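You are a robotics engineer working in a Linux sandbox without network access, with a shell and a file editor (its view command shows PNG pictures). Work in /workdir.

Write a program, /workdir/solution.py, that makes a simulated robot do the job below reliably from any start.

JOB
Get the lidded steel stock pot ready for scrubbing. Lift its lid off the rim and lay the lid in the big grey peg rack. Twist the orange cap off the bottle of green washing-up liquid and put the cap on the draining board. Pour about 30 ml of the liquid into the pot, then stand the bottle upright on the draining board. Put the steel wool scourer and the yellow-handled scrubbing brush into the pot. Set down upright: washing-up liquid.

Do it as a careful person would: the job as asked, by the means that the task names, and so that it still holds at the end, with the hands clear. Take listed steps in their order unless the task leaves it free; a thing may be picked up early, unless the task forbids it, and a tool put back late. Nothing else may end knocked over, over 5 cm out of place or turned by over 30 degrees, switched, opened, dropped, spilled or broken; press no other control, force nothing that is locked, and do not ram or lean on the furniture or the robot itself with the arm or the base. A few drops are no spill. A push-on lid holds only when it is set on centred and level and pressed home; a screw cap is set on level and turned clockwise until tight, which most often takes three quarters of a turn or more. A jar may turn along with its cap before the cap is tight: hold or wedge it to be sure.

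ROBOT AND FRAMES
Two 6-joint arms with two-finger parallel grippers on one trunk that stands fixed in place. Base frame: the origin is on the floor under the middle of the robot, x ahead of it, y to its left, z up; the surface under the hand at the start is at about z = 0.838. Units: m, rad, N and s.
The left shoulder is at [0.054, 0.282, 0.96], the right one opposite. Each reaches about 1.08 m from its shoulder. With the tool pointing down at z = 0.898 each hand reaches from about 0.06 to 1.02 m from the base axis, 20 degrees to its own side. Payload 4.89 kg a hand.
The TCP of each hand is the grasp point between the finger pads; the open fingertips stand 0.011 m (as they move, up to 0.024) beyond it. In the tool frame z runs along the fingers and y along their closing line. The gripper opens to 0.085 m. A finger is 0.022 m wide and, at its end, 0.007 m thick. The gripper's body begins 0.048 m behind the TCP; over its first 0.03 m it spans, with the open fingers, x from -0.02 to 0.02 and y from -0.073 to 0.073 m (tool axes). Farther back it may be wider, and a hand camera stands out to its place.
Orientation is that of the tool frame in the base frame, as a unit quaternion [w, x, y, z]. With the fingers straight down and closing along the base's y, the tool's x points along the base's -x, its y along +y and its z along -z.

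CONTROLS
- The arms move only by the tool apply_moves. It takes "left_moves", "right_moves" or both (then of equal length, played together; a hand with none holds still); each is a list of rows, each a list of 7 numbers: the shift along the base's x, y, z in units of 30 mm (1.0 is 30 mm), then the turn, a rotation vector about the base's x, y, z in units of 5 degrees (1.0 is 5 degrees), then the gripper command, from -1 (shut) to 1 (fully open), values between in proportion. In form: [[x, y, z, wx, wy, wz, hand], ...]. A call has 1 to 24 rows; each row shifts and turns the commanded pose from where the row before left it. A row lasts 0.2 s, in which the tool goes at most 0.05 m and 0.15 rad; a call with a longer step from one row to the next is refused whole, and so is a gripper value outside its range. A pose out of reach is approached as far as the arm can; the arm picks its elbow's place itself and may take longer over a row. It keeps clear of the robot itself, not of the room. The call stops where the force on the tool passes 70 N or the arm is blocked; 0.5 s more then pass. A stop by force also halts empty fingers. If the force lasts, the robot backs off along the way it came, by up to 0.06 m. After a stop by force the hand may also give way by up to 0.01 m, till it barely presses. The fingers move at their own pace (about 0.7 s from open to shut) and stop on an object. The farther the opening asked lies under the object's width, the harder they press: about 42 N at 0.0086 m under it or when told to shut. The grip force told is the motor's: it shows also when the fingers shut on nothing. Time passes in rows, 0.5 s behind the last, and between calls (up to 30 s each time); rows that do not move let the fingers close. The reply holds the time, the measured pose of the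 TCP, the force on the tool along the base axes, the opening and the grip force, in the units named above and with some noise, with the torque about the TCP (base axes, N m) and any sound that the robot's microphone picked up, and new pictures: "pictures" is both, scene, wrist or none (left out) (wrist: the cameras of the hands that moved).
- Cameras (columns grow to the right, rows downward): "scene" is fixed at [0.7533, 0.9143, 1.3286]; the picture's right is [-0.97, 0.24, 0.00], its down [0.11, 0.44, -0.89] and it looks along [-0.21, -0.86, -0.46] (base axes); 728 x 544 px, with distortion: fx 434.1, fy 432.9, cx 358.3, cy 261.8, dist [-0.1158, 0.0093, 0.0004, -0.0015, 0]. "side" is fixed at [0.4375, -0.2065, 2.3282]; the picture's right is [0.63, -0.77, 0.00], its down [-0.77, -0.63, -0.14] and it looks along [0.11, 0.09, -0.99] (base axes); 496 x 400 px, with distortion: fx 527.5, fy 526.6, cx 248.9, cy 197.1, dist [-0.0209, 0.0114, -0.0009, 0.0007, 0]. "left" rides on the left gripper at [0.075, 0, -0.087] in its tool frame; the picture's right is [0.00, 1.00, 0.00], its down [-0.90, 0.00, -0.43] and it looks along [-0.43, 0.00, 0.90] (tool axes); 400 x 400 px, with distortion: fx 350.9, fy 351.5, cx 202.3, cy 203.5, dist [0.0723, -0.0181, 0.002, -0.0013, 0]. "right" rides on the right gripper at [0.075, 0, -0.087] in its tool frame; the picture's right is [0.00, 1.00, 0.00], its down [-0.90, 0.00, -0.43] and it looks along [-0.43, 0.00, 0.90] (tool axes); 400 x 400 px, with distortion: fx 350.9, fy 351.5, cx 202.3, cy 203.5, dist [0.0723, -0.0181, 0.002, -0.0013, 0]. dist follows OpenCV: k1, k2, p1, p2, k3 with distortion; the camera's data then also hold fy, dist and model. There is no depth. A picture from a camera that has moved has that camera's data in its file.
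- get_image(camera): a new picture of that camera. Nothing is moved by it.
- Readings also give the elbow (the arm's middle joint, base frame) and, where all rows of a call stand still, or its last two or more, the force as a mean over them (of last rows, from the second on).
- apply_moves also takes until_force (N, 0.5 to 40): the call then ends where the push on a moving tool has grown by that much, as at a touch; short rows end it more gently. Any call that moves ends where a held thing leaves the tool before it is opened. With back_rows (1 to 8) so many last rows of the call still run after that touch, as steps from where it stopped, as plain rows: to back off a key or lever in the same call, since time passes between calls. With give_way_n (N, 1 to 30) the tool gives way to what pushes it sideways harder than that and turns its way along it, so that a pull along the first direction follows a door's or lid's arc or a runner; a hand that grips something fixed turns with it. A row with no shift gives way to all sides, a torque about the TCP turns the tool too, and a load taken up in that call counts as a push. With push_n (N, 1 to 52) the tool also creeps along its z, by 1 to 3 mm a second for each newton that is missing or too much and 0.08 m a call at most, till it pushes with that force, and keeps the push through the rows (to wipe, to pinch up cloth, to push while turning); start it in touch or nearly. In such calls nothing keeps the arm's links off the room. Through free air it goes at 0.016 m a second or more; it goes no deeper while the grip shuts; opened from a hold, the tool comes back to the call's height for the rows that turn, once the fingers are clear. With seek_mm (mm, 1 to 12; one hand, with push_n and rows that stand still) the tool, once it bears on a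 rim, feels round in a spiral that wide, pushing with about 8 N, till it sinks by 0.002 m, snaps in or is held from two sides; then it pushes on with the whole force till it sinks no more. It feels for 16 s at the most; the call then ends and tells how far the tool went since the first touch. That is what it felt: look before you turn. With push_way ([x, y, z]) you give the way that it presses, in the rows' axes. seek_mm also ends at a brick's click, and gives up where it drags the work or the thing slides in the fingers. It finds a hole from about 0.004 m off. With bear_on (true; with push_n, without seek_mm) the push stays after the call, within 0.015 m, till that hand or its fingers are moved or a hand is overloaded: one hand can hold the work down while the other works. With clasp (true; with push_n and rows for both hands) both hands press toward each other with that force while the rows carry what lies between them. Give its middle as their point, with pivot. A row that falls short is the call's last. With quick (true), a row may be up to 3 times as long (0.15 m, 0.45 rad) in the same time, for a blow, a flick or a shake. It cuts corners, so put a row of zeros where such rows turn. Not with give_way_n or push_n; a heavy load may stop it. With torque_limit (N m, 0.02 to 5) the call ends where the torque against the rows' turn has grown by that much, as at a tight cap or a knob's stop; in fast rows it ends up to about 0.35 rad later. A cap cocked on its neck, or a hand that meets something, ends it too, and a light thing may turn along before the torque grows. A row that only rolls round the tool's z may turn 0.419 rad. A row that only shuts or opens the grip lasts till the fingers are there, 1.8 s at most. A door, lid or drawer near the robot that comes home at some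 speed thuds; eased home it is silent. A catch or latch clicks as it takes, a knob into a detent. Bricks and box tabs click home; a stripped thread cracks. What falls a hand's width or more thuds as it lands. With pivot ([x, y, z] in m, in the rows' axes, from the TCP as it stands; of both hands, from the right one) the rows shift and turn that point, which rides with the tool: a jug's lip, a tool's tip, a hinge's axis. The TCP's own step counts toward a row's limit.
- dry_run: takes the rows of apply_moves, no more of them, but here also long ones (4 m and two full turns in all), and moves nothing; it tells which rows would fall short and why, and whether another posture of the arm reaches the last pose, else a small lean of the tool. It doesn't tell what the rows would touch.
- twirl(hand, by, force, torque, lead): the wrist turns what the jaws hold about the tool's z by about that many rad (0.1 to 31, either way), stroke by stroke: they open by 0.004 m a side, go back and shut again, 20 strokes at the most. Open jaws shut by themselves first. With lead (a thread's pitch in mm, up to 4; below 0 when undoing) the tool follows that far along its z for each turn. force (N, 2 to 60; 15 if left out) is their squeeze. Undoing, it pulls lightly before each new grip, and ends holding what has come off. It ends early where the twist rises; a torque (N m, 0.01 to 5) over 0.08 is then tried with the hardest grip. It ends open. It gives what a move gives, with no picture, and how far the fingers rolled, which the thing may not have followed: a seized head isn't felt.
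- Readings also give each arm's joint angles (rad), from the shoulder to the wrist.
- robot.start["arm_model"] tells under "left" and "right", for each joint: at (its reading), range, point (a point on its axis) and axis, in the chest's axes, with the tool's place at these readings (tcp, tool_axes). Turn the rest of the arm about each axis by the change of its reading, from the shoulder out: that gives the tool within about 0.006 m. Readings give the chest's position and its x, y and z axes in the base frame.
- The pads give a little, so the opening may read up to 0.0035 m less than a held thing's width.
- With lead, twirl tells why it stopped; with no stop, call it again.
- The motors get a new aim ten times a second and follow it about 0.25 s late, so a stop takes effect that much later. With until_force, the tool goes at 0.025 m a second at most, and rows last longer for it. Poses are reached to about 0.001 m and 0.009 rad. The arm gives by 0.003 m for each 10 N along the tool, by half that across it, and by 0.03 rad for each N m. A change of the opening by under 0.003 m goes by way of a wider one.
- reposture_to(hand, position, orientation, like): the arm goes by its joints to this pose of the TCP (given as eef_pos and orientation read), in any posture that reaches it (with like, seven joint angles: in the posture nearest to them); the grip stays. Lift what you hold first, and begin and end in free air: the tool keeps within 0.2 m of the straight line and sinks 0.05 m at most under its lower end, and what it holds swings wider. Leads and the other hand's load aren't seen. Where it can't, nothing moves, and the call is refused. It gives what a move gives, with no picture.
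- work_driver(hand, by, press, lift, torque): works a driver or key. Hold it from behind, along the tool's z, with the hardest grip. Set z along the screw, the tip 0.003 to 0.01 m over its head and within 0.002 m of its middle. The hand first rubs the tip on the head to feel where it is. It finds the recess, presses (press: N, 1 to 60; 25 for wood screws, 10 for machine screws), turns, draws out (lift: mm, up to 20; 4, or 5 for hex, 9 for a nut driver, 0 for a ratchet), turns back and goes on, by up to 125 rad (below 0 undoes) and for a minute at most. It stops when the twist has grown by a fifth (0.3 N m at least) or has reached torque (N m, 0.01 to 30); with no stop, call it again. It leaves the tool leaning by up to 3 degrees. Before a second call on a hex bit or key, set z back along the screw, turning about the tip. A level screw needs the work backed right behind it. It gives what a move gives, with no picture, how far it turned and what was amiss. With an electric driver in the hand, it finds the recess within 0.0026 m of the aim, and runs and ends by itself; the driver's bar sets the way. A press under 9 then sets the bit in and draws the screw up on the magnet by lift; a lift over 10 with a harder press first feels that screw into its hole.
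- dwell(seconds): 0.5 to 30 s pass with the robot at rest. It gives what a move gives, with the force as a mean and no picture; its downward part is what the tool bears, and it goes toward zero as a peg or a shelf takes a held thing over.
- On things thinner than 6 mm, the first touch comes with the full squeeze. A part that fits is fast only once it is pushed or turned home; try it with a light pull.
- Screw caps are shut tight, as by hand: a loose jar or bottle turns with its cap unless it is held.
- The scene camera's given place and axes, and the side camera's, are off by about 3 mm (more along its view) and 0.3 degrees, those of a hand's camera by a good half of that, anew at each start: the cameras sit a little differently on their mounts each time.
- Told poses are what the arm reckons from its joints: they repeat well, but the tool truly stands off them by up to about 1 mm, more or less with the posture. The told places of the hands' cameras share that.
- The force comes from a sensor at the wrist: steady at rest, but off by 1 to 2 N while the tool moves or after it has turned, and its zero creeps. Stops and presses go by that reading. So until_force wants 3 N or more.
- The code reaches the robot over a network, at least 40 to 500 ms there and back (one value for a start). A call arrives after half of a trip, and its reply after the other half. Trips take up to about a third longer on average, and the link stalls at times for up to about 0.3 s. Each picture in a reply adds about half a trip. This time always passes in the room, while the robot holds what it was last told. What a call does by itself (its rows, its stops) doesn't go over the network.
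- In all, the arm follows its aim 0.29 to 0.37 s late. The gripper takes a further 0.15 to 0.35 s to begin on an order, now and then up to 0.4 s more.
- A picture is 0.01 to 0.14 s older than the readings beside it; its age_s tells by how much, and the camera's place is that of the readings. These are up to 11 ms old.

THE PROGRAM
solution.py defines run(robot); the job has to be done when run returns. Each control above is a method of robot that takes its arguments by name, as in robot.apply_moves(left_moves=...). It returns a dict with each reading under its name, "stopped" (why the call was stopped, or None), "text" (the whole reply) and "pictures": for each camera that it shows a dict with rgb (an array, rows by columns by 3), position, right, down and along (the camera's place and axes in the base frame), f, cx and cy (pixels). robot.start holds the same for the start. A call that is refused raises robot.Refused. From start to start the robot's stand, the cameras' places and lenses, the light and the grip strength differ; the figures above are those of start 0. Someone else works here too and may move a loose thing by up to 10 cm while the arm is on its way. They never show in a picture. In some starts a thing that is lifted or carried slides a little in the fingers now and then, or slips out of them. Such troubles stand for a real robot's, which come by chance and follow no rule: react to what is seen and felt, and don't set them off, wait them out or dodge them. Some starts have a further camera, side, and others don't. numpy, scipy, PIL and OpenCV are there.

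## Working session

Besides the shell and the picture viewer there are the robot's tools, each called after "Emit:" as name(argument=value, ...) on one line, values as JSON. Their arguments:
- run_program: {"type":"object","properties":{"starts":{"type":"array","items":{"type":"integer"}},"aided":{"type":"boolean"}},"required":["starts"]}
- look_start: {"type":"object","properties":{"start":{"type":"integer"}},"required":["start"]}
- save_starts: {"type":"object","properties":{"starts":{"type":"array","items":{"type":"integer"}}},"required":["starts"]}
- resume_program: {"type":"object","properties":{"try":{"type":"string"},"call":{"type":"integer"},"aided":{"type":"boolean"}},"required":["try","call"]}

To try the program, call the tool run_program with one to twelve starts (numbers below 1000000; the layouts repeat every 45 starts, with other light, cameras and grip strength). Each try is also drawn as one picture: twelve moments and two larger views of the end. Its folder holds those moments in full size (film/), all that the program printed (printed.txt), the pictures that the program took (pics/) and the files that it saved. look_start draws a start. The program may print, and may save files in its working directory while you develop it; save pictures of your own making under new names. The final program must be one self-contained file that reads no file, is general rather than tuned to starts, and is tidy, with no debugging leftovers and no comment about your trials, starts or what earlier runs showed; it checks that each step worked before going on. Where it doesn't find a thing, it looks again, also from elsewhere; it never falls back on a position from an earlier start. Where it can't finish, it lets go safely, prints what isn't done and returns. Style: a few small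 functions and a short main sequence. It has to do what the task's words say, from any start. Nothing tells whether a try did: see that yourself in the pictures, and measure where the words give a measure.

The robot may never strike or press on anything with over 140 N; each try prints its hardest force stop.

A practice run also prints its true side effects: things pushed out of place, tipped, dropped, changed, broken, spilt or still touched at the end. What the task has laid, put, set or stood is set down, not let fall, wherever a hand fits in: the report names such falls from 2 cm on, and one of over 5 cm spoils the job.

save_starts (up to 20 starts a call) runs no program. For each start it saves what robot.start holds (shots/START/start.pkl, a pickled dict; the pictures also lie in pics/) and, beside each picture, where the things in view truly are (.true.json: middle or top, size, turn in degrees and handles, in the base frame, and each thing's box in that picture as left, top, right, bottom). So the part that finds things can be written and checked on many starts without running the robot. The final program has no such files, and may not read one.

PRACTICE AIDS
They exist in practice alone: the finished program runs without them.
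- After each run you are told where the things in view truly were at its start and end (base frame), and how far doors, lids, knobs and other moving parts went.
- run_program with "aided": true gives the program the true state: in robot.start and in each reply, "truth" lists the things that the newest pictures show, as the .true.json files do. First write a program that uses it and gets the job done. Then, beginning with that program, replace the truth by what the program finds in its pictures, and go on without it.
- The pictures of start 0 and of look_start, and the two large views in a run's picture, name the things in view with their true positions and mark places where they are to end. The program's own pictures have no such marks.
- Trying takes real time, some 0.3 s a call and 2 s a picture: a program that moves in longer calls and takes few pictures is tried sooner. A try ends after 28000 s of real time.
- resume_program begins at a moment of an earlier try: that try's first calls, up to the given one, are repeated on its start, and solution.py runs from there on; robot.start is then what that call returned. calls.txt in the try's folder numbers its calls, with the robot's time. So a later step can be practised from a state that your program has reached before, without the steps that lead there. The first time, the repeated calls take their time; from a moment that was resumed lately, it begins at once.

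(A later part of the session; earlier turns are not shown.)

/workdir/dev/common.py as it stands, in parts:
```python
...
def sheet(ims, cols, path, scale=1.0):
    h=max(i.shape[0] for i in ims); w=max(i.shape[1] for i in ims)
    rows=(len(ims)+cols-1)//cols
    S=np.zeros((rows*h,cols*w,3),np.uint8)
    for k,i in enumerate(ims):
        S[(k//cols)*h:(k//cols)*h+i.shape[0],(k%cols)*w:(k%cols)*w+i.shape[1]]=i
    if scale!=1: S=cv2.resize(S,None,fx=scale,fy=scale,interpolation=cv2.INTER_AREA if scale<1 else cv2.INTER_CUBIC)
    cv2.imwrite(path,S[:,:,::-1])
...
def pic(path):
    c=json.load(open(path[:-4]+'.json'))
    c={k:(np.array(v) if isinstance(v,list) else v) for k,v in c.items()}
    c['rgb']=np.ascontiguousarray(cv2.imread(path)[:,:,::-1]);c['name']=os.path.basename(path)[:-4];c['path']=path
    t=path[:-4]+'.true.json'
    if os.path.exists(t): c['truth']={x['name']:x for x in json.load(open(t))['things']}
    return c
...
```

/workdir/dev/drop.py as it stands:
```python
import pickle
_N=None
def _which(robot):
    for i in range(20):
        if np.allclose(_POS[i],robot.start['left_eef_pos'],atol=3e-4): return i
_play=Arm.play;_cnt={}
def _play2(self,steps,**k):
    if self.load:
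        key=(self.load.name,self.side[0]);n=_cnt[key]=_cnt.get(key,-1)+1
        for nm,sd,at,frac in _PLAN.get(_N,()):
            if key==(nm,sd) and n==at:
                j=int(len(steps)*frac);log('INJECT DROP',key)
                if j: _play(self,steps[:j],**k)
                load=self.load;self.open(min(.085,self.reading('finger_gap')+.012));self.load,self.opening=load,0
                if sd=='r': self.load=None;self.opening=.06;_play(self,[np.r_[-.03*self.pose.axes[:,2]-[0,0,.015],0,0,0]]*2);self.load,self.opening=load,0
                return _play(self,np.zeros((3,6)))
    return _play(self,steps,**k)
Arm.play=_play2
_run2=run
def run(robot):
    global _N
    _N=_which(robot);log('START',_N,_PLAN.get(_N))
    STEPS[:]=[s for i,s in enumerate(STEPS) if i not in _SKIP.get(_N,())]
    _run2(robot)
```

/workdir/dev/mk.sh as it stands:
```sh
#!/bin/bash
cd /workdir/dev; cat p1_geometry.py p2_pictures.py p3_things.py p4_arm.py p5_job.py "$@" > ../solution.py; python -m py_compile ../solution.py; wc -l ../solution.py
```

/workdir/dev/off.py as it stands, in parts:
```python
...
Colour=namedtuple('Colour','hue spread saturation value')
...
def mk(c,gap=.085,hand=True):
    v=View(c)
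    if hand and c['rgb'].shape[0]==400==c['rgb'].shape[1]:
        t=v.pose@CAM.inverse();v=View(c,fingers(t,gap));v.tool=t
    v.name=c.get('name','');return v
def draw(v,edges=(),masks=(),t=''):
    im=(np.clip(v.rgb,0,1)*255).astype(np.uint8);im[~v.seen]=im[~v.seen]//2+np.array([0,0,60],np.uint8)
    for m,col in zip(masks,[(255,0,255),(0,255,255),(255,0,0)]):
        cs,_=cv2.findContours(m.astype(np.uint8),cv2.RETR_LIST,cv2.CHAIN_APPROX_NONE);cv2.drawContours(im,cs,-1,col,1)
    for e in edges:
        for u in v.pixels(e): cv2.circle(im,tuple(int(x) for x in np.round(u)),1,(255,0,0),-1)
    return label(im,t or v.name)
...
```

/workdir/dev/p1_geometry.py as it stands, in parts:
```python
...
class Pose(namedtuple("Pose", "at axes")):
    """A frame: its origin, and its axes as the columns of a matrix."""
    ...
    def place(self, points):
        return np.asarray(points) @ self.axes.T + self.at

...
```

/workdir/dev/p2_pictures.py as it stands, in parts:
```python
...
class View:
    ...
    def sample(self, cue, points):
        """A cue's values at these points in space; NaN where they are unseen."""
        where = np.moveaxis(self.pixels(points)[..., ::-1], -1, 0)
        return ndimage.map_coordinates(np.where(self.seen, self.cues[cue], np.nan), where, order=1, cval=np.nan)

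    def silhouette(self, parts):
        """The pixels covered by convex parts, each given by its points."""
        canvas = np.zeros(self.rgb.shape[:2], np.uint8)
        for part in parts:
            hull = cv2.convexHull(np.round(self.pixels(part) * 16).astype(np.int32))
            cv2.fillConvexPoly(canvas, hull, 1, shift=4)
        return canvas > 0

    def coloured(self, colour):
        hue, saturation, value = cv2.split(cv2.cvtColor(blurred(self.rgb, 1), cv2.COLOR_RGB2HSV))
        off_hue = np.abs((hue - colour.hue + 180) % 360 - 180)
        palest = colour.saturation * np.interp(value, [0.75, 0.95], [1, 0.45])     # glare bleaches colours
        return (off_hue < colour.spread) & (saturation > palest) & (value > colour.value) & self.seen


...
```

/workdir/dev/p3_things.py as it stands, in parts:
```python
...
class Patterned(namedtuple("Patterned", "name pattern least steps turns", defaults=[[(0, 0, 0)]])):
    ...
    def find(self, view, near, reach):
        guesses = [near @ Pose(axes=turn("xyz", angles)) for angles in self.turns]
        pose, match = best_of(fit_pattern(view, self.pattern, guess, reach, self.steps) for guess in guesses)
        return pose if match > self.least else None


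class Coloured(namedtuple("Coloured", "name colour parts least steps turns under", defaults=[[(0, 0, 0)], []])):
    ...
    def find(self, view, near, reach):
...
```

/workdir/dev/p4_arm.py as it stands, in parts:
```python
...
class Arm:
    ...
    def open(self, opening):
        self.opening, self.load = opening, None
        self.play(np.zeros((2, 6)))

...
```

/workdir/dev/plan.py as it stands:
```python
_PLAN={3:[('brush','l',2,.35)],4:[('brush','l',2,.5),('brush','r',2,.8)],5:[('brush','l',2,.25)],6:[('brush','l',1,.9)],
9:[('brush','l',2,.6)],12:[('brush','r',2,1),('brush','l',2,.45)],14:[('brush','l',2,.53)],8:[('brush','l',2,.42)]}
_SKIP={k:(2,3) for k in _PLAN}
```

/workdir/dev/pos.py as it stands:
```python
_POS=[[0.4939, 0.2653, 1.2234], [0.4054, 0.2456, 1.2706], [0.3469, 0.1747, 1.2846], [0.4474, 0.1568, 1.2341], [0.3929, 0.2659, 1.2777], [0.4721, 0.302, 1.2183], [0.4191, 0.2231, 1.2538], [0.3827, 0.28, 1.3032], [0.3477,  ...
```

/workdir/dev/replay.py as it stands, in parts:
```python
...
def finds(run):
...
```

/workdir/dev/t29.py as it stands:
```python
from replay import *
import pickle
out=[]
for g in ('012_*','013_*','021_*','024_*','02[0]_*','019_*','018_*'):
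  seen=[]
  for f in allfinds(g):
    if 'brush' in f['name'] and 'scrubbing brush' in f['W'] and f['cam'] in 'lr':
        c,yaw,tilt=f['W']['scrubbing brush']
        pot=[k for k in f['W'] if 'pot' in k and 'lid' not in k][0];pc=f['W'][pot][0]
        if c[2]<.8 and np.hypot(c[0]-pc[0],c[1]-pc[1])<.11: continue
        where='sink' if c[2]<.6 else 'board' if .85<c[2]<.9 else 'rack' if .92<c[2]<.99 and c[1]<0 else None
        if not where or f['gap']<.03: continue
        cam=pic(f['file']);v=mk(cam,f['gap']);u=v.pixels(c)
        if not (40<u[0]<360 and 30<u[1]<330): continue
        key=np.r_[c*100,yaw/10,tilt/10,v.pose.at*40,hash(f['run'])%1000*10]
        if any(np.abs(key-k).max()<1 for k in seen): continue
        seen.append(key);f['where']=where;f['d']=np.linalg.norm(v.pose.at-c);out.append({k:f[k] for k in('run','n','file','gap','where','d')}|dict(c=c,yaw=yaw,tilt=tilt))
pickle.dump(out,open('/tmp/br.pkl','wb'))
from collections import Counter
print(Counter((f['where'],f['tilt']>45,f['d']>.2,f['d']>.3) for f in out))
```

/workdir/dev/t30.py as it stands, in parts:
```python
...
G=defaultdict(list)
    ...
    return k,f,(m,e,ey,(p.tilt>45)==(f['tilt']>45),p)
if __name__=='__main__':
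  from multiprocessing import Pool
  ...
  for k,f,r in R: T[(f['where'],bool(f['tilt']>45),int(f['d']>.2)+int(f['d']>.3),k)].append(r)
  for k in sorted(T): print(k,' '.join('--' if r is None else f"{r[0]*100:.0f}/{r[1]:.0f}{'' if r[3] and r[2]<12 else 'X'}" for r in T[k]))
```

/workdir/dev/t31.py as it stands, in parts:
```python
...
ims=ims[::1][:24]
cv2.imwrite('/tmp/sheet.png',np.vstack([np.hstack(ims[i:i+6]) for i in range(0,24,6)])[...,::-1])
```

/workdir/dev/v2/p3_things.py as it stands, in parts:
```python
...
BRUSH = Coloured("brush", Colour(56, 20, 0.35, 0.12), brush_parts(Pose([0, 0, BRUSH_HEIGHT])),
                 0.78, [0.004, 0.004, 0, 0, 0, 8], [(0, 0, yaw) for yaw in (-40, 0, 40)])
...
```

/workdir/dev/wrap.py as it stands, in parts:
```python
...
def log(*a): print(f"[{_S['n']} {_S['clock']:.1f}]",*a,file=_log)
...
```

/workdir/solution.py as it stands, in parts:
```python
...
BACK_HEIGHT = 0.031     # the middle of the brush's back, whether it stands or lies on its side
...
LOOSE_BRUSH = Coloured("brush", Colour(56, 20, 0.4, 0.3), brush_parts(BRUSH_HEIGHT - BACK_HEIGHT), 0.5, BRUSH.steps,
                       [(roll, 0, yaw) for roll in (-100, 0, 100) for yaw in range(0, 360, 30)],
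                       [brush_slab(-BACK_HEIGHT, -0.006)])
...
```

```bash
cd /workdir/dev; ./mk.sh wrap.py pos.py plan.py drop.py
```

```text
978 ../solution.py
```

Emit:
run_program(starts=[3,4,5,8,12,14], aided=true)

```text
start 3: the program ran to its end; ended at 1098 s after 451 calls; force stops 0; side effects: stock pot was pushed out of place; scrub brush was dropped, not set down; scrubbing brush was let fall 35 cm into its place; picture: runs/025_start3/film.png
truly, at the start (base frame, m): stock pot lid middle [0.596, 0.313, 0.768], turned -90.0 degrees; grey peg rack top [0.634, -0.316, 0.852], turned -90.0 degrees; washing-up liquid middle [0.63, 0.01, 0.96], turned -90.0 degrees; stock pot middle [0.604, 0.317, 0.65], turned 0.0 degrees; draining board top [0.64, -0.25, 0.84], turned -90.0 degrees; steel wool scourer middle [0.8, 0.01, 0.854], turned 0.0 degrees; scrubbing brush middle [0.76, -0.417, 0.967], turned -90.0 degrees; lid middle [0.63, 0.01, 1.071], turned -90.0 degrees
truly, at the end (base frame, m): stock pot lid middle [0.607, -0.21, 0.955], turned -90.0 degrees; grey peg rack top [0.634, -0.316, 0.852], turned -90.0 degrees; washing-up liquid middle [0.63, 0.01, 0.96], turned -90.0 degrees; stock pot middle [0.602, 0.264, 0.649], turned 6.0 degrees; draining board top [0.64, -0.25, 0.84], turned -90.0 degrees; steel wool scourer middle [0.642, 0.313, 0.575], turned 33.0 degrees; stock pot top [0.605, 0.268, 0.558], turned 6.0 degrees; scrubbing brush middle [0.473, 0.176, 0.576], turned 125.0 degrees; lid middle [0.63, 0.01, 1.071], turned -90.0 degrees; swing spout middle [0.927, 0.408, 1.15], turned to 0.0 degrees (shut 0.0, open 125.0); worn yellow sponge middle [0.982, 0.126, 0.862]; green-backed sponge middle [0.988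, 0.065, 1.025]; soap button middle [0.966, 0.406, 1.203], slid to -0.0 (shut 0.0, open 0.012)
truly, parts that move: swing spout turns from 0 (shut) to 125 (open) degrees: 0 at the start, 0 to 0 on the way, 0 at the end; dishwasher drain key slides from 0 (shut) to 2 (open) mm: -0 at the start, -0 to -0 on the way, -0 at the end; dishwasher cycle key slides from 0 (shut) to 2 (open) mm: -0 at the start, -0 to -0 on the way, -0 at the end; soap button slides from 0 (shut) to 12 (open) mm: -0 at the start, -0 to -0 on the way, -0 at the end; spout tap lever turns from 0 (shut) to 100 (open) degrees: 0 at the start, 0 to 0 on the way, 0 at the end; cold tap lever turns from 0 (shut) to 100 (open) degrees: 100 at the start, 100 to 100 on the way, 100 at the end; dishwasher power key slides from 0 (shut) to 2 (open) mm: -0 at the start, -0 to -0 on the way, -0 at the end; sink lamp switch turns from -5 (shut) to 5 (open) degrees: 5 at the start, 5 to 5 on the way, 5 at the end
Trouble: the brush is not in the fingers
Trouble: the brush is not where it was
Trouble: the brush is not where it was
Trouble: the brush is not where it was
Trouble: the brush is not where it was
Trouble: the brush is not where it was
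Not done: put the brush into the pot

start 4: the program ran to its end; ended at 937 s after 466 calls; force stops 0; side effects: scrub brush was dropped, not set down; scrubbing brush was let fall 35 cm into its place; picture: runs/025_start4/film.png
truly, at the start (base frame, m): stock pot lid middle [0.596, 0.413, 0.768], turned -90.0 degrees; grey peg rack top [0.634, -0.216, 0.852], turned -90.0 degrees; washing-up liquid middle [0.63, 0.11, 0.96], turned -90.0 degrees; stock pot middle [0.604, 0.417, 0.65], turned 0.0 degrees; draining board top [0.64, -0.15, 0.84], turned -90.0 degrees; steel wool scourer middle [0.8, 0.11, 0.854], turned 0.0 degrees; scrubbing brush middle [0.76, -0.317, 0.967], turned -90.0 degrees; lid middle [0.63, 0.11, 1.071], turned -90.0 degrees
truly, at the end (base frame, m): stock pot lid middle [0.613, -0.114, 0.955], turned -90.0 degrees; grey peg rack top [0.634, -0.216, 0.852], turned -90.0 degrees; washing-up liquid middle [0.63, 0.11, 0.96], turned -90.0 degrees; stock pot middle [0.598, 0.369, 0.649], turned 4.0 degrees; draining board top [0.64, -0.15, 0.84], turned -90.0 degrees; steel wool scourer middle [0.644, 0.413, 0.575], turned 16.0 degrees; stock pot top [0.6, 0.373, 0.558], turned 4.0 degrees; scrubbing brush middle [0.476, 0.27, 0.576], turned 140.0 degrees; lid middle [0.63, 0.11, 1.071], turned -90.0 degrees; swing spout middle [0.927, 0.508, 1.15], turned to 0.0 degrees (shut 0.0, open 125.0); worn yellow sponge middle [0.982, 0.226, 0.862]; green-backed sponge middle [0.988, 0.165, 1.025]; soap button middle [0.966, 0.506, 1.203], slid to -0.0 (shut 0.0, open 0.012)
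truly, parts that move: swing spout turns from 0 (shut) to 125 (open) degrees: 0 at the start, 0 to 0 on the way, 0 at the end; soap button slides from 0 (shut) to 12 (open) mm: -0 at the start, -0 to -0 on the way, -0 at the end; spout tap lever turns from 0 (shut) to 100 (open) degrees: 0 at the start, 0 to 0 on the way, 0 at the end; cold tap lever turns from 0 (shut) to 100 (open) degrees: 100 at the start, 100 to 100 on the way, 100 at the end; sink lamp switch turns from -5 (shut) to 5 (open) degrees: 5 at the start, 5 to 5 on the way, 5 at the end; soap dispenser lid turns from 0 (shut) to 80 (open) degrees: -0 at the start, -0 to -0 on the way, -0 at the end
Trouble: the right hand fell short: out of reach
Trouble: the brush is not in the fingers
Trouble: the brush is not where it was
Trouble: the brush is not where it was
Trouble: the brush is not where it was
Trouble: the brush is not where it was
Trouble: the brush is not where it was
Not done: put the brush into the pot

start 5: the program ran to its end; ended at 238 s after 118 calls; force stops 0; side effects: scrub brush was dropped, not set down; scrubbing brush was let fall 30 cm into its place; picture: runs/025_start5/film.png
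truly, at the start (base frame, m): stock pot lid middle [0.596, 0.363, 0.768], turned -90.0 degrees; grey peg rack top [0.634, -0.266, 0.852], turned -90.0 degrees; washing-up liquid middle [0.63, 0.06, 0.96], turned -90.0 degrees; stock pot middle [0.604, 0.367, 0.65], turned 0.0 degrees; draining board top [0.64, -0.2, 0.84], turned -90.0 degrees; steel wool scourer middle [0.8, 0.06, 0.854], turned 0.0 degrees; scrubbing brush middle [0.76, -0.367, 0.967], turned -90.0 degrees; lid middle [0.63, 0.06, 1.071], turned -90.0 degrees
truly, at the end (base frame, m): stock pot lid middle [0.61, -0.161, 0.955], turned -90.0 degrees; grey peg rack top [0.634, -0.266, 0.852], turned -90.0 degrees; washing-up liquid middle [0.63, 0.06, 0.96], turned -90.0 degrees; stock pot middle [0.604, 0.367, 0.65], turned 0.0 degrees; draining board top [0.64, -0.2, 0.84], turned -90.0 degrees; steel wool scourer middle [0.665, 0.382, 0.577], turned 39.0 degrees; stock pot top [0.609, 0.369, 0.559], turned 0.0 degrees; scrubbing brush middle [0.564, 0.378, 0.583], turned -82.0 degrees; lid middle [0.63, 0.06, 1.071], turned -90.0 degrees; swing spout middle [0.927, 0.458, 1.15], turned to 0.0 degrees (shut 0.0, open 125.0); spout tap lever middle [0.978, 0.559, 1.037], turned to 0.0 degrees (shut 0.0, open 100.0); cold tap lever middle [0.967, 0.567, 0.91], turned to 100.0 degrees (shut 0.0, open 100.0); soap button middle [0.966, 0.456, 1.203], slid to -0.0 (shut 0.0, open 0.012); worn yellow sponge middle [0.982, 0.176, 0.862]
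truly, parts that move: swing spout turns from 0 (shut) to 125 (open) degrees: 0 at the start, 0 to 0 on the way, 0 at the end; soap button slides from 0 (shut) to 12 (open) mm: -0 at the start, -0 to -0 on the way, -0 at the end; spout tap lever turns from 0 (shut) to 100 (open) degrees: 0 at the start, 0 to 0 on the way, 0 at the end; cold tap lever turns from 0 (shut) to 100 (open) degrees: 100 at the start, 100 to 100 on the way, 100 at the end; sink lamp switch turns from -5 (shut) to 5 (open) degrees: 5 at the start, 5 to 5 on the way, 5 at the end; soap dispenser lid turns from 0 (shut) to 80 (open) degrees: -0 at the start, -0 to -0 on the way, -0 at the end
Trouble: the brush is not in the fingers
The pot is ready for scrubbing.

start 8: the program ran to its end; ended at 1009 s after 518 calls; force stops 0; side effects: stock pot was pushed out of place; scrub brush was dropped, not set down; scrubbing brush was let fall 31 cm into its place; picture: runs/025_start8/film.png
truly, at the start (base frame, m): stock pot lid middle [0.596, 0.363, 0.768], turned -90.0 degrees; grey peg rack top [0.634, -0.266, 0.852], turned -90.0 degrees; washing-up liquid middle [0.63, 0.06, 0.96], turned -90.0 degrees; stock pot middle [0.604, 0.367, 0.65], turned 0.0 degrees; draining board top [0.64, -0.2, 0.84], turned -90.0 degrees; steel wool scourer middle [0.8, 0.06, 0.854], turned 0.0 degrees; scrubbing brush middle [0.76, -0.367, 0.967], turned -90.0 degrees; lid middle [0.63, 0.06, 1.071], turned -90.0 degrees; grey peg rack middle [0.634, -0.266, 0.891], turned -90.0 degrees
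truly, at the end (base frame, m): stock pot lid middle [0.606, -0.165, 0.955], turned -90.0 degrees; grey peg rack top [0.634, -0.266, 0.852], turned -90.0 degrees; washing-up liquid middle [0.63, 0.06, 0.96], turned -90.0 degrees; stock pot middle [0.608, 0.309, 0.649], turned 3.0 degrees; draining board top [0.64, -0.2, 0.84], turned -90.0 degrees; steel wool scourer middle [0.655, 0.348, 0.575], turned 30.0 degrees; stock pot top [0.61, 0.313, 0.558], turned 3.0 degrees; scrubbing brush middle [0.474, 0.225, 0.576], turned 128.0 degrees; lid middle [0.63, 0.06, 1.071], turned -90.0 degrees; swing spout middle [0.927, 0.458, 1.15], turned to 0.0 degrees (shut 0.0, open 125.0); worn yellow sponge middle [0.982, 0.176, 0.862]; green-backed sponge middle [0.988, 0.115, 1.025]; soap button middle [0.966, 0.456, 1.203], slid to -0.0 (shut 0.0, open 0.012)
truly, parts that move: swing spout turns from 0 (shut) to 125 (open) degrees: 0 at the start, 0 to 0 on the way, 0 at the end; soap button slides from 0 (shut) to 12 (open) mm: -0 at the start, -0 to -0 on the way, -0 at the end; spout tap lever turns from 0 (shut) to 100 (open) degrees: 0 at the start, 0 to 0 on the way, 0 at the end; cold tap lever turns from 0 (shut) to 100 (open) degrees: 100 at the start, 100 to 100 on the way, 100 at the end; sink lamp switch turns from -5 (shut) to 5 (open) degrees: 5 at the start, 5 to 5 on the way, 5 at the end; soap dispenser lid turns from 0 (shut) to 80 (open) degrees: -0 at the start, -0 to -0 on the way, -0 at the end; spray gun trigger turns from 0 (shut) to 5 (open) degrees: -0 at the start, -0 to -0 on the way, -0 at the end
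Trouble: the left hand fell short: stopped in row 4 (left hand): the force on the tool changed by as much as was asked; the commanded pose now lies on the row's line, as far along as the tool got
Trouble: the brush is not in the fingers
Trouble: the brush is not where it was
Trouble: the brush is not where it was
Trouble: the brush is not where it was
Trouble: the brush is not where it was
Trouble: the left hand fell short: stopped in row 7 (left hand): the force on the tool changed by as much as was asked; the commanded pose now lies on the row's line, as far along as the tool got
Trouble: the brush is not where it was
Not done: put the brush into the pot

start 12: the program ran to its end; ended at 946 s after 486 calls; force stops 0; side effects: scrub brush was dropped, not set down; scrubbing brush was let fall 39 cm into its place; picture: runs/025_start12/film.png
truly, at the start (base frame, m): stock pot lid middle [0.596, 0.313, 0.768], turned -90.0 degrees; grey peg rack top [0.634, -0.316, 0.852], turned -90.0 degrees; washing-up liquid middle [0.63, 0.01, 0.96], turned -90.0 degrees; stock pot middle [0.604, 0.317, 0.65], turned 0.0 degrees; draining board top [0.64, -0.25, 0.84], turned -90.0 degrees; steel wool scourer middle [0.8, 0.01, 0.854], turned 0.0 degrees; scrubbing brush middle [0.76, -0.417, 0.967], turned -90.0 degrees; lid middle [0.63, 0.01, 1.071], turned -90.0 degrees
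truly, at the end (base frame, m): stock pot lid middle [0.61, -0.208, 0.955], turned -90.0 degrees; washing-up liquid middle [0.63, 0.01, 0.96], turned -90.0 degrees; stock pot middle [0.619, 0.276, 0.649], turned 3.0 degrees; draining board top [0.64, -0.25, 0.84], turned -90.0 degrees; steel wool scourer middle [0.668, 0.313, 0.576], turned 17.0 degrees; stock pot top [0.62, 0.281, 0.559], turned 3.0 degrees; scrubbing brush middle [0.492, 0.184, 0.574], turned 135.0 degrees; lid middle [0.63, 0.01, 1.071], turned -90.0 degrees; swing spout middle [0.927, 0.408, 1.15], turned to 0.0 degrees (shut 0.0, open 125.0); soap button middle [0.966, 0.406, 1.203], slid to -0.0 (shut 0.0, open 0.012); worn yellow sponge middle [0.982, 0.126, 0.862]; spout tap lever middle [0.978, 0.509, 1.037], turned to 0.0 degrees (shut 0.0, open 100.0); green-backed sponge middle [0.988, 0.065, 1.025]; cold tap lever middle [0.967, 0.517, 0.91], turned to 100.0 degrees (shut 0.0, open 100.0); sink lamp switch middle [1.047, 0.397, 1.029], turned to 5.0 degrees (shut -5.0, open 5.0)
truly, parts that move: swing spout turns from 0 (shut) to 125 (open) degrees: 0 at the start, 0 to 0 on the way, 0 at the end; soap button slides from 0 (shut) to 12 (open) mm: -0 at the start, -0 to -0 on the way, -0 at the end; spout tap lever turns from 0 (shut) to 100 (open) degrees: 0 at the start, 0 to 0 on the way, 0 at the end; cold tap lever turns from 0 (shut) to 100 (open) degrees: 100 at the start, 100 to 100 on the way, 100 at the end; sink lamp switch turns from -5 (shut) to 5 (open) degrees: 5 at the start, 5 to 5 on the way, 5 at the end; soap dispenser lid turns from 0 (shut) to 80 (open) degrees: -0 at the start, -0 to -0 on the way, -0 at the end
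Trouble: the right hand fell short: out of reach
Trouble: the brush is not in the fingers
Trouble: the brush is not where it was
Trouble: the brush is not where it was
Trouble: the brush is not where it was
Trouble: the brush is not where it was
Trouble: the brush is not where it was
Not done: put the brush into the pot

start 14: the program ran to its end; ended at 829 s after 432 calls; force stops 0; side effects: scrub brush was dropped, not set down; scrubbing brush was let fall 41 cm into its place; picture: runs/025_start14/film.png
truly, at the start (base frame, m): stock pot lid middle [0.596, 0.363, 0.768], turned -90.0 degrees; grey peg rack top [0.634, -0.266, 0.852], turned -90.0 degrees; washing-up liquid middle [0.63, 0.06, 0.96], turned -90.0 degrees; stock pot middle [0.604, 0.367, 0.65], turned 0.0 degrees; draining board top [0.64, -0.2, 0.84], turned -90.0 degrees; steel wool scourer middle [0.8, 0.06, 0.854], turned 0.0 degrees; scrubbing brush middle [0.76, -0.367, 0.967], turned -90.0 degrees; lid middle [0.63, 0.06, 1.071], turned -90.0 degrees
truly, at the end (base frame, m): stock pot lid middle [0.605, -0.162, 0.955], turned -90.0 degrees; grey peg rack top [0.634, -0.266, 0.852], turned -90.0 degrees; washing-up liquid middle [0.63, 0.06, 0.96], turned -90.0 degrees; stock pot middle [0.596, 0.352, 0.649], turned 5.0 degrees; draining board top [0.64, -0.2, 0.84], turned -90.0 degrees; steel wool scourer middle [0.643, 0.383, 0.576], turned 28.0 degrees; scrubbing brush middle [0.446, 0.264, 0.589], turned 91.0 degrees; lid middle [0.63, 0.06, 1.071], turned -90.0 degrees; swing spout middle [0.927, 0.458, 1.15], turned to 0.0 degrees (shut 0.0, open 125.0)
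truly, parts that move: swing spout turns from 0 (shut) to 125 (open) degrees: 0 at the start, 0 to 0 on the way, 0 at the end; soap button slides from 0 (shut) to 12 (open) mm: -0 at the start, -0 to -0 on the way, -0 at the end; spout tap lever turns from 0 (shut) to 100 (open) degrees: 0 at the start, 0 to 0 on the way, 0 at the end; cold tap lever turns from 0 (shut) to 100 (open) degrees: 100 at the start, 100 to 100 on the way, 100 at the end; sink lamp switch turns from -5 (shut) to 5 (open) degrees: 5 at the start, 5 to 5 on the way, 5 at the end; soap dispenser lid turns from 0 (shut) to 80 (open) degrees: -0 at the start, -0 to -0 on the way, -0 at the end
Trouble: the brush is not in the fingers
Trouble: the brush is not where it was
Trouble: the brush is not to be seen
Trouble: the brush is not where it was
Trouble: the brush is not to be seen
Trouble: the brush is not where it was
Trouble: the brush is not to be seen
Trouble: the brush is not where it was
Trouble: the brush is not to be seen
Trouble: the brush is not where it was
Trouble: the brush is not to be seen
Not done: put the brush into the pot
```

```bash
cd /workdir/dev; ./lh 025_start3 INJECT 62; for s in 4 8 12 14; do echo == $s; ./lh 025_start$s fish_out 16 | grep -v ' mv '; done
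```

```text
[104 227.4] INJECT DROP ('brush', 'l')
[105 230.1]   TRUE brush [0.458, 0.1, 1.01] -82.0 7
[105 230.1] mv l [0.4604, 0.1098, 1.0238] F [-0.8, 0.1, -1.5] gap 0.03  
[105 230.1] TROUBLE the brush is not in the fingers
[106 232.1] dwell l [0.4604, 0.1094, 1.0238] F [-0.7, 0.4, -2.0] gap 0.03  
[107 233.4] mv r [0.3203, -0.3301, 1.2002] F [0.8, -1.2, -1.6] gap 0.0452  
[108 235.3] dwell l [0.4603, 0.1093, 1.0238] F [-0.4, 0.9, -2.1] gap 0.03  
[109 237.3]   TRUE brush [0.467, 0.216, 0.62] 141.0 90
[109 237.3] mv l [0.4603, 0.1093, 1.0239] F [-0.3, 0.9, -0.5] gap 0.046  NOTE heard: thud
[110 243.0]   TRUE brush [0.475, 0.226, 0.575] 127.0 99
[110 243.0] mv l [0.4629, 0.1067, 1.114] F [0.1, -0.7, -0.1] gap 0.046  
[111 244.4] mv l [0.4629, 0.1069, 1.1299] F [0.1, -0.7, -0.2] gap 0.046  
[112 247.7] mv l [0.5001, 0.3408, 1.2203] F [0.4, -1.7, -2.5] gap 0.046  
[112 247.7] --- <lambda>
[113 249.6] mv l [0.597, 0.313, 1.1295] F [0.7, -1.9, -2.0] gap 0.046  
[114 251.5] mv l [0.5972, 0.3144, 0.9979] F [1.1, -2.1, -2.0] gap 0.046  
[115 251.5] FIND brush MISS -1.00 [0.6054 0.3184 0.5826] yaw -0.2 tilt 3.2
[115 251.5] --- recover_brush
[116 254.2] mv l [0.5973, 0.3143, 1.13] F [0.7, -1.9, -2.1] gap 0.046  
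[117 257.7] mv l [0.5885, 0.2364, 1.1304] F [-0.2, 0.4, -0.1] gap 0.046  
[118 259.5] mv l [0.5892, 0.2365, 1.0298] F [0.4, 0.0, 0.6] gap 0.046  
[119 259.5] FIND brush ok 0.48 [0.4774 0.2232 0.579 ] yaw 142.0 tilt 105.0
[119 259.5] --- slide_pot
[120 263.6] mv l [0.5892, 0.2365, 1.1298] F [0.2, -0.2, 0.6] gap 0.046  
[121 267.1] mv l [0.5978, 0.3147, 1.1298] F [0.9, -1.4, -2.8] gap 0.046  
[122 269.1] mv l [0.5973, 0.3134, 0.9978] F [1.2, -1.8, -1.7] gap 0.046  
[123 269.1] FIND open pot ok 0.84 [0.5977 0.3134 0.7485] yaw -0.4 tilt 3.3
[124 273.1] mv l [0.5972, 0.3135, 0.9981] F [1.0, -2.3, -1.7] gap 0.0348  
[125 275.4] mv l [0.5179, 0.2214, 0.8063] F [1.0, -0.9, -1.2] gap 0.0348  
[126 280.1] mv l [0.5217, 0.2235, 0.7357] F [0.2, 0.1, -0.3] gap 0.0348  
[127 282.2]   TRUE stock pot [0.599, 0.317, 0.65] 3.0 3
[127 282.2]   TRUE scourer [0.641, 0.344, 0.576] 29.0 3
[127 282.2]   TRUE brush [0.473, 0.224, 0.575] 124.0 98
[127 282.2] mv l [0.5226, 0.2237, 0.7365] F [2.8, 0.2, 2.1] gap 0.0068  
[128 284.1]   TRUE scourer [0.638, 0.342, 0.576] 31.0 4
[128 284.1]   TRUE brush [0.473, 0.219, 0.576] 122.0 97
[128 284.1] mv l [0.5217, 0.2251, 0.7409] F [1.8, 2.8, -7.0] gap 0.0068  
[129 288.6]   TRUE stock pot [0.636, 0.358, 0.651] 4.0 4
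[129 288.6]   TRUE scourer [0.675, 0.38, 0.574] 31.0 4
[129 288.6] mv l [0.5636, 0.27, 0.7478] F [0.9, 1.4, 0.9] gap 0.006 STOP  18 : TOUCH
[130 290.2] mv l [0.5631, 0.2696, 0.7473] F [-0.8, -0.9, 2.6] gap 0.006 STOP  3 : TOUCH
[131 292.3]   TRUE stock pot [0.633, 0.355, 0.651] 4.0 4
[131 292.3] mv l [0.5631, 0.2697, 0.7473] F [-0.6, 0.2, 0.4] gap 0.0348  
[132 294.2] mv l [0.5561, 0.266, 0.8462] F [-0.6, 0.0, 1.3] gap 0.0348  
[133 297.0] mv l [0.5562, 0.2658, 1.1306] F [-0.6, 0.4, 1.0] gap 0.0348  
[134 299.3] mv l [0.639, 0.3602, 1.1303] F [-0.1, -0.5, -0.4] gap 0.0348  
[135 301.2] mv l [0.6393, 0.3593, 1.0098] F [-0.4, -1.2, 0.0] gap 0.0348  
[136 301.2] FIND open pot ok 0.77 [0.629  0.3604 0.7476] yaw -0.3 tilt 4.0
[136 301.2] --- slide_pot
[137 305.2] mv l [0.6287, 0.36, 0.9971] F [-0.1, -0.5, -0.2] gap 0.0348  
[138 305.2] FIND open pot ok 0.75 [0.6288 0.3605 0.7481] yaw -0.4 tilt 3.7
[139 308.8] mv l [0.6291, 0.3599, 0.9972] F [-0.1, -1.0, -0.2] gap 0.0348  
[140 311.1] mv l [0.5489, 0.2744, 0.8146] F [-1.0, 0.3, 1.4] gap 0.0348  
[141 315.8] mv l [0.5527, 0.2706, 0.7432] F [0.2, -0.4, -0.5] gap 0.0348  
[142 317.9] mv l [0.554, 0.2723, 0.7441] F [2.2, 2.9, -0.8] gap 0.006  
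[143 319.6]   TRUE stock pot [0.63, 0.353, 0.652] 4.0 4
[143 319.6]   TRUE scourer [0.668, 0.375, 0.574] 30.0 4
[143 319.6] mv l [0.5534, 0.2716, 0.749] F [3.4, 2.2, -6.2] gap 0.006  
[144 323.8]   TRUE stock pot [0.599, 0.309, 0.654] 5.0 4
[144 323.8]   TRUE scourer [0.64, 0.335, 0.577] 32.0 4
[144 323.8]   TRUE brush [0.472, 0.211, 0.576] 123.0 93
[144 323.8] mv l [0.5222, 0.2253, 0.7491] F [3.3, 3.9, -9.4] gap 0.006  
== 4
== 8
[416 790.5] --- fish_out_brush
[420 799.2] FIND brush ok 0.83 [0.4891 0.2208 0.579 ] yaw 138.5 tilt 88.0
[423 806.5] FIND brush ok 0.70 [0.4631 0.2059 0.579 ] yaw 136.7 tilt 0.0
[425 810.2] FIND brush ok 0.73 [0.4556 0.1853 0.579 ] yaw -39.8 tilt 88.0
[427 814.1] FIND brush ok 0.72 [0.4551 0.1863 0.579 ] yaw -39.4 tilt 88.0
[430 819.1] FIND brush ok 0.58 [0.4801 0.2282 0.579 ] yaw 144.5 tilt 88.0
[431 822.3]   TRUE brush [0.503, 0.263, 0.576] 147.0 91
== 12
== 14tail: invalid number of lines: ‘+’
tail: invalid number of lines: ‘+’
tail: invalid number of lines: ‘+’
```

```bash
cd /workdir/dev; ./lh 024_start3 slide_pot 22; echo; for s in 3 4 8 12 14; do echo == $s; grep -A14 -- '--- slide_pot' ../runs/025_start$s/log.txt | grep -c STOP; done; ./lh 025_start8 fish_out 30; grep -n 'gap 0.00' ../runs/025_start4/log.txt | sed 's/stopped in row//; s/the force on the tool changed by as much as was asked.*/TOUCH/' | cut -c1-130 | head -12
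```

```text
[121 261.2] --- slide_pot
[122 264.2] mv l [0.6851, 0.1421, 1.1304] F [0.5, -0.3, 0.0] gap 0.046  
[123 267.7] mv l [0.5972, 0.3134, 1.1302] F [1.3, -2.4, -2.3] gap 0.046  
[124 269.6] mv l [0.5975, 0.3141, 0.998] F [1.4, -2.4, -2.3] gap 0.046  
[125 269.6] FIND open pot ok 0.84 [0.5976 0.3129 0.7492] yaw -0.3 tilt 3.6
[126 274.8] mv l [0.5974, 0.314, 0.9982] F [1.1, -2.0, -1.7] gap 0.0348  
[127 277.3] mv l [0.5313, 0.2127, 0.7866] F [0.6, -1.4, -1.2] gap 0.0348  
[128 281.1] mv l [0.5336, 0.2138, 0.7351] F [-0.3, -0.3, 0.2] gap 0.0348  
[129 283.2]   TRUE scourer [0.648, 0.34, 0.576] 30.0 3
[129 283.2] mv l [0.5335, 0.2142, 0.7349] F [-1.0, 1.7, 0.3] gap 0.0075  
[130 284.8]   TRUE stock pot [0.603, 0.309, 0.652] -2.0 1
[130 284.8]   TRUE scourer [0.646, 0.331, 0.576] 29.0 1
[130 284.8]   TRUE brush [0.518, 0.169, 0.574] -25.0 106
[130 284.8] mv l [0.5338, 0.2142, 0.7429] F [0.8, 2.5, -6.3] gap 0.0075  
[131 289.5]   TRUE stock pot [0.672, 0.426, 0.649] -3.0 3
[131 289.5]   TRUE scourer [0.713, 0.444, 0.571] 28.0 3
[131 289.5] mv l [0.6032, 0.3369, 0.7447] F [-3.3, -5.4, 3.4] gap 0.0072  
[132 291.0] mv l [0.6055, 0.3369, 0.743] F [-7.6, -6.4, 27.8] gap 0.0068  
[133 293.8] mv l [0.606, 0.3368, 0.7431] F [0.3, 0.0, 0.0] gap 0.0352  
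[134 295.9] mv l [0.5987, 0.3345, 0.8307] F [0.2, 0.0, 0.5] gap 0.0352  
[135 298.6] mv l [0.5983, 0.3347, 1.1299] F [-0.6, -0.2, 0.3] gap 0.0352  
[136 300.8] mv l [0.6703, 0.4364, 1.1299] F [0.3, -1.2, -0.4] gap 0.0352  

== 3
4
== 4
4
== 8
4
== 12
10
== 14
0
[416 790.5] --- fish_out_brush
[417 794.8] mv l [0.691, 0.4742, 1.1297] F [-0.1, 0.3, 0.2] gap 0.0347  
[418 797.9] mv l [0.5853, 0.2807, 1.1299] F [0.1, 1.0, 0.1] gap 0.0347  
[419 799.2] mv l [0.5849, 0.2812, 1.0297] F [-0.5, 0.7, 0.3] gap 0.0347  
[420 799.2] FIND brush ok 0.83 [0.4891 0.2208 0.579 ] yaw 138.5 tilt 88.0
[421 804.0] mv l [0.585, 0.2813, 1.0299] F [-0.1, 0.8, 0.2] gap 0.066  
[422 806.5] mv l [0.5362, 0.2522, 0.6968] F [-0.5, 0.7, 1.1] gap 0.066  
[423 806.5] FIND brush ok 0.70 [0.4631 0.2059 0.579 ] yaw 136.7 tilt 0.0
[424 810.2] mv l [0.5135, 0.2368, 0.7226] F [-0.9, 1.5, 0.9] gap 0.066  
[425 810.2] FIND brush ok 0.73 [0.4556 0.1853 0.579 ] yaw -39.8 tilt 88.0
[426 814.1] mv l [0.4988, 0.2198, 0.6821] F [-1.1, 0.7, 2.2] gap 0.066  
[427 814.1] FIND brush ok 0.72 [0.4551 0.1863 0.579 ] yaw -39.4 tilt 88.0
[428 818.0] mv l [0.4987, 0.2199, 0.6821] F [-1.2, 0.8, 2.0] gap 0.066  
[429 819.1] mv l [0.4706, 0.1943, 0.6252] F [1.0, 2.0, 6.5] gap 0.0677  
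[430 819.1] FIND brush ok 0.58 [0.4801 0.2282 0.579 ] yaw 144.5 tilt 88.0
[431 822.3]   TRUE brush [0.503, 0.263, 0.576] 147.0 91
[431 822.3] mv l [0.5059, 0.247, 0.6289] F [-1.9, 0.6, 2.8] gap 0.0663  
[432 822.3] FIND brush ok 0.77 [0.5117 0.2707 0.579 ] yaw -32.0 tilt 88.0
[433 826.5]   TRUE brush [0.499, 0.257, 0.574] 149.0 106
[433 826.5] mv l [0.5313, 0.2839, 0.6314] F [-0.5, 0.3, 0.4] gap 0.066  
[434 826.5] FIND brush ok 0.72 [0.516  0.2619 0.579 ] yaw 148.4 tilt 105.0
[435 831.0] mv l [0.5287, 0.2804, 0.6149] F [0.7, 0.2, 1.9] gap 0.066 STOP  7 : TOUCH
[435 831.0] TROUBLE the left hand fell short:  7 : TOUCH
[436 832.6] dwell l [0.5287, 0.2801, 0.615] F [0.3, 0.6, 1.6] gap 0.066  
[437 833.5] mv r [0.3197, -0.33, 1.1997] F [6.5, -5.1, 0.9] gap 0.0452  
[438 835.0] dwell l [0.5287, 0.2801, 0.615] F [-0.1, 0.6, 1.5] gap 0.066  
[439 840.3] mv l [0.5469, 0.2804, 0.702] F [-0.5, -0.3, -0.7] gap 0.066  
[440 843.2] mv l [0.5468, 0.28, 1.1302] F [0.2, -0.2, 0.0] gap 0.066  
[441 844.9] mv l [0.5, 0.3404, 1.2205] F [0.0, -0.2, -0.4] gap 0.066  
[441 844.9] --- slide_pot
198:[133 249.3] mv l [0.5238, 0.3235, 0.7333] F [3.0, -0.1, 2.2] gap 0.0067  
201:[134 250.6] mv l [0.5217, 0.3245, 0.7379] F [2.8, 2.8, -6.9] gap 0.0067  
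204:[135 256.2] mv l [0.5871, 0.3918, 0.7454] F [-5.7, -5.0, 10.7] gap 0.0064  
206:[136 257.3] mv l [0.5886, 0.3936, 0.7449] F [3.5, 2.8, -1.3] gap 0.0064 STOP  3 (left hand): TOUCH
207:[137 258.5] mv l [0.5886, 0.3935, 0.7449] F [0.2, 2.0, 0.2] gap 0.0064 STOP  3 (left hand): TOUCH
226:[155 290.2] mv l [0.5832, 0.3958, 0.7429] F [2.8, 0.7, -0.5] gap 0.0064  
229:[156 291.6] mv l [0.5815, 0.3957, 0.7481] F [1.8, 1.3, -8.0] gap 0.0064  
233:[157 297.1] mv l [0.5222, 0.3242, 0.7517] F [3.1, 3.3, -8.1] gap 0.0061  
234:[158 298.3] mv l [0.5218, 0.3234, 0.7513] F [1.1, 1.5, -7.7] gap 0.0061 STOP  3 (left hand): TOUCH
286:[200 380.8] mv l [0.5112, 0.3066, 0.7309] F [-0.1, 2.2, -0.5] gap 0.0064  
290:[201 382.2] mv l [0.5105, 0.3067, 0.7358] F [1.4, 2.9, -7.9] gap 0.0064  
293:[202 386.6] mv l [0.5564, 0.3542, 0.7439] F [2.0, 2.8, -4.7] gap 0.0061 STOP  19 (left hand): TOUCH
```

```bash
cd /workdir/dev; cat > t28.py <<'E'
from replay import *
ims=[]
for run,ns in (('025_start8',(420,423,425,427,430)),('025_start3',(119,136)),):
  for f in finds(run):
    if f['n'] in ns:
        c,yaw,tilt=f['W']['scrubbing brush'];z=.548;v=mk(pic(f['file']),f['gap']);near=Pose([c[0],c[1],z+BACK_HEIGHT])
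        p=LOOSE_BRUSH._replace(least=.1).find(v,near,.25)
        if p is None: ims.append(draw(v));continue
        m=v.coloured(LOOSE_BRUSH.colour);s=LOOSE_BRUSH.silhouette(v,p)
        ims.append(draw(v,masks=[m,s],t=f'{run[4:]} {f["n"]} t{p.tilt:.0f}/{tilt} y{p.yaw:.0f}/{yaw:.0f}'))
ims+=[ims[0]*0]*8
cv2.imwrite('/tmp/sheet.png',np.vstack([np.hstack(ims[:4]),np.hstack(ims[4:8])])[...,::-1])
E
python t28.py
```

```text
(no output)
```

View /tmp/sheet.png

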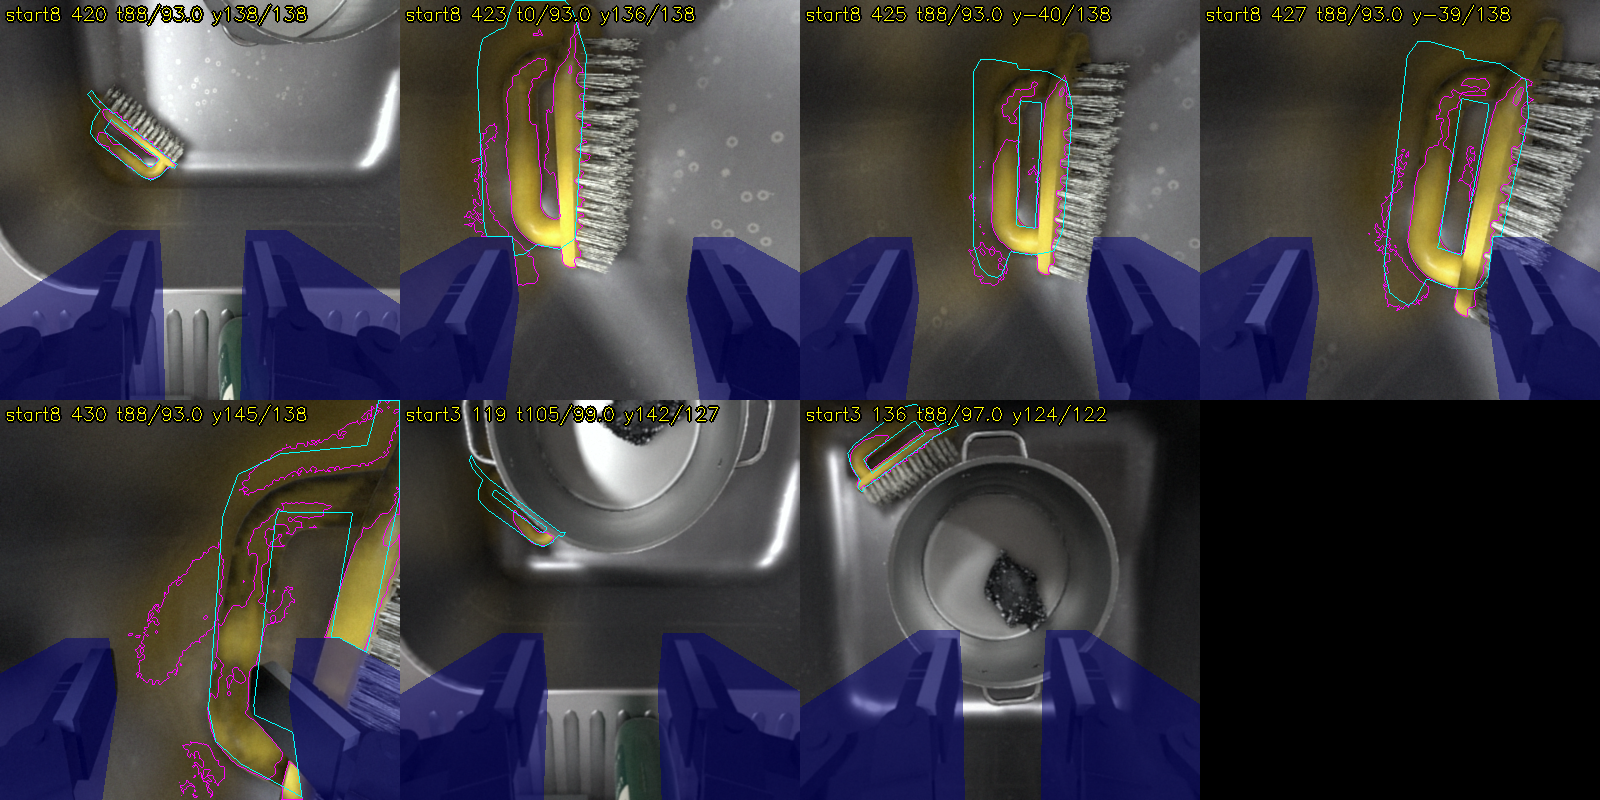

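```bash
cd /workdir/dev; sed -i "s/'024_\*',/'024_*','025_*',/" t29.py; python t29.py; cat > t33.py <<'E'
from t30 import *
import off
S=[f for k,l in G.items() if k[0]=='sink' for f in (l if k[2]<2 else random.sample(l,min(len(l),24)))]+[f for f in S if f['where']=='board' and f['tilt']<45][::2]
_fs=off.fit_shape;last=[]
def fs(*a): r=_fs(*a);last.append(r);return r
off.fit_shape=fs
V={k:LOOSE_BRUSH._replace(colour=Colour(56,20,.4,v)) for k,v in zip('ABC',(.3,.42,.55))}
def one(a):
    k,f=a;T=V[k];c=f['c'];z={'sink':.548,'board':.84,'rack':.925}[f['where']];v=mk(pic(f['file']),f['gap']);near=Pose([c[0]+.03,c[1]-.03,z+BACK_HEIGHT])
    t=time.process_time();p=T._replace(least=.1).find(v,near,.25);t=time.process_time()-t
    if p is None: return k,f,None
    e=np.linalg.norm((p.place([.0105,0,.011])-c)[:2])*1e3;ey=abs((p.yaw-f['yaw']+90)%180-90)
    return k,f,(last[-1][1],e,ey,(p.tilt>45)==(f['tilt']>45),t)
if __name__=='__main__':
  from multiprocessing import Pool
  R=Pool(2).map(one,[(k,f) for k in sys.argv[1] for f in S])
  T=defaultdict(list)
  for k,f,r in R: T[(f['where'],bool(f['tilt']>45),int(f['d']>.2)+int(f['d']>.3),k)].append(r)
  for k in sorted(T): print(k,' '.join('--' if r is None else f"{r[0]*100:.0f}/{r[1]:.0f}{'' if r[3] and r[2]<12 else 'X'}" for r in T[k]))
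E
time python t33.py ABC; ls ../runs/022_start303; cat ../runs/022_start303/*.txt | grep -i -m3 'side eff'
```

```text
Counter({('sink', True, np.True_, np.True_): 87, ('board', False, np.True_, np.False_): 63, ('rack', True, np.True_, np.True_): 39, ('rack', False, np.True_, np.True_): 38, ('rack', False, np.True_, np.False_): 38, ('rack', False, np.False_, np.False_): 38, ('board', False, np.False_, np.False_): 27, ('sink', True, np.False_, np.False_): 11, ('sink', True, np.True_, np.False_): 8, ('board', True, np.True_, np.True_): 6, ('sink', False, np.True_, np.True_): 3, ('rack', True, np.True_, np.False_): 1})
('board', False, 0, 'A') 93/3 92/3 91/2 91/2
('board', False, 0, 'B') 93/3 92/3 91/2 91/2
('board', False, 0, 'C') 92/3 93/4 88/2 89/3
('board', False, 1, 'A') 93/1 93/3 85/3 96/3
('board', False, 1, 'B') 93/2 93/3 84/3 96/3
('board', False, 1, 'C') 93/2 92/2 84/4 97/3
('sink', False, 2, 'A') -- -- --
('sink', False, 2, 'B') -- -- --
('sink', False, 2, 'C') -- -- --
('sink', True, 0, 'A') 78/5 74/7 74/1 80/5 85/16 76/4 87/2 69/4 58/11 77/14 72/3
('sink', True, 0, 'B') 79/5 74/7 76/20 78/4 83/17 82/4 86/3 82/5 73/14 77/12 75/4
('sink', True, 0, 'C') 79/5 49/64X 63/30 74/4 79/17 78/7 68/18 56/87X 63/43 73/27 76/7
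('sink', True, 1, 'A') 76/5 71/6 69/30 83/5 78/3 84/5 70/20X 72/33
('sink', True, 1, 'B') 78/6 74/5 78/2 84/3 85/2 84/5 81/4 80/16
('sink', True, 1, 'C') 84/5 81/5 82/3 68/28 66/27 84/5 84/5 82/15
('sink', True, 2, 'A') 71/21X 22/35 20/20 15/35X 40/63X 39/26 89/5 74/3 47/27 48/13X 84/4 41/49 46/36 75/5 35/46 84/5 61/33X 83/5 55/28 -- 60/20X 46/32 73/6 77/20
('sink', True, 2, 'B') 61/22X 22/23 -- -- 34/48 32/36 87/6 75/4 43/26 39/18X 88/4 37/59X 38/34 73/5 -- 84/6 46/30 86/5 46/30 -- 59/19X 46/31 63/5 55/31
('sink', True, 2, 'C') 45/22X 21/30 -- -- 32/65X 27/36 82/5 80/3 30/23 21/22 88/3 35/79X 23/39 67/5 -- 81/16 -- 58/11 36/32 -- 63/5 22/28 42/26 36/23
calls.txt
film
film.png
pics
printed.txt
solution.py
real	3m20.482s
user	6m12.591s
sys	0m0.996s
```

```bash
cd /workdir/dev; ./lh 025_start14 recover_brush 22 | grep -v ' mv '; cat > t28.py <<'E'
from replay import *
ims=[]
import re
L=open('/workdir/runs/025_start14/log.txt').read();n0=int(re.search(r'\[(\d+) [\d.]+\] --- recover_brush',L)[1])
for f in [f for f in finds('025_start14') if f['n']>=n0][:5]:
        c,yaw,tilt=f['W']['scrubbing brush'];z=.548;v=mk(pic(f['file']),f['gap'])
        ims.append(cv2.resize(draw(v,masks=[v.coloured(LOOSE_BRUSH.colour),v.coloured(BRUSH.colour)],t=f'{f["n"]} t{tilt} y{yaw:.0f}'),(320,320)))
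cv2.imwrite('/tmp/sheet.png',np.hstack(ims)[...,::-1])
E
python t28.py
```

```text
[123 241.2] --- recover_brush
[127 248.1] FIND brush MISS 0.23 [0.4959 0.2183 0.579 ] yaw -86.4 tilt 105.0
[131 254.0] FIND brush ok 0.35 [0.5002 0.258  0.579 ] yaw -90.3 tilt 105.0
[131 254.0] --- slide_pot
[135 262.3] FIND open pot ok 0.81 [0.5978 0.3629 0.7535] yaw -0.2 tilt 3.3
[139 274.4]   TRUE scourer [0.65, 0.388, 0.577] 23.0 3
[140 275.9]   TRUE stock pot [0.599, 0.365, 0.65] 2.0 3
[140 275.9]   TRUE scourer [0.647, 0.386, 0.576] 25.0 3
```

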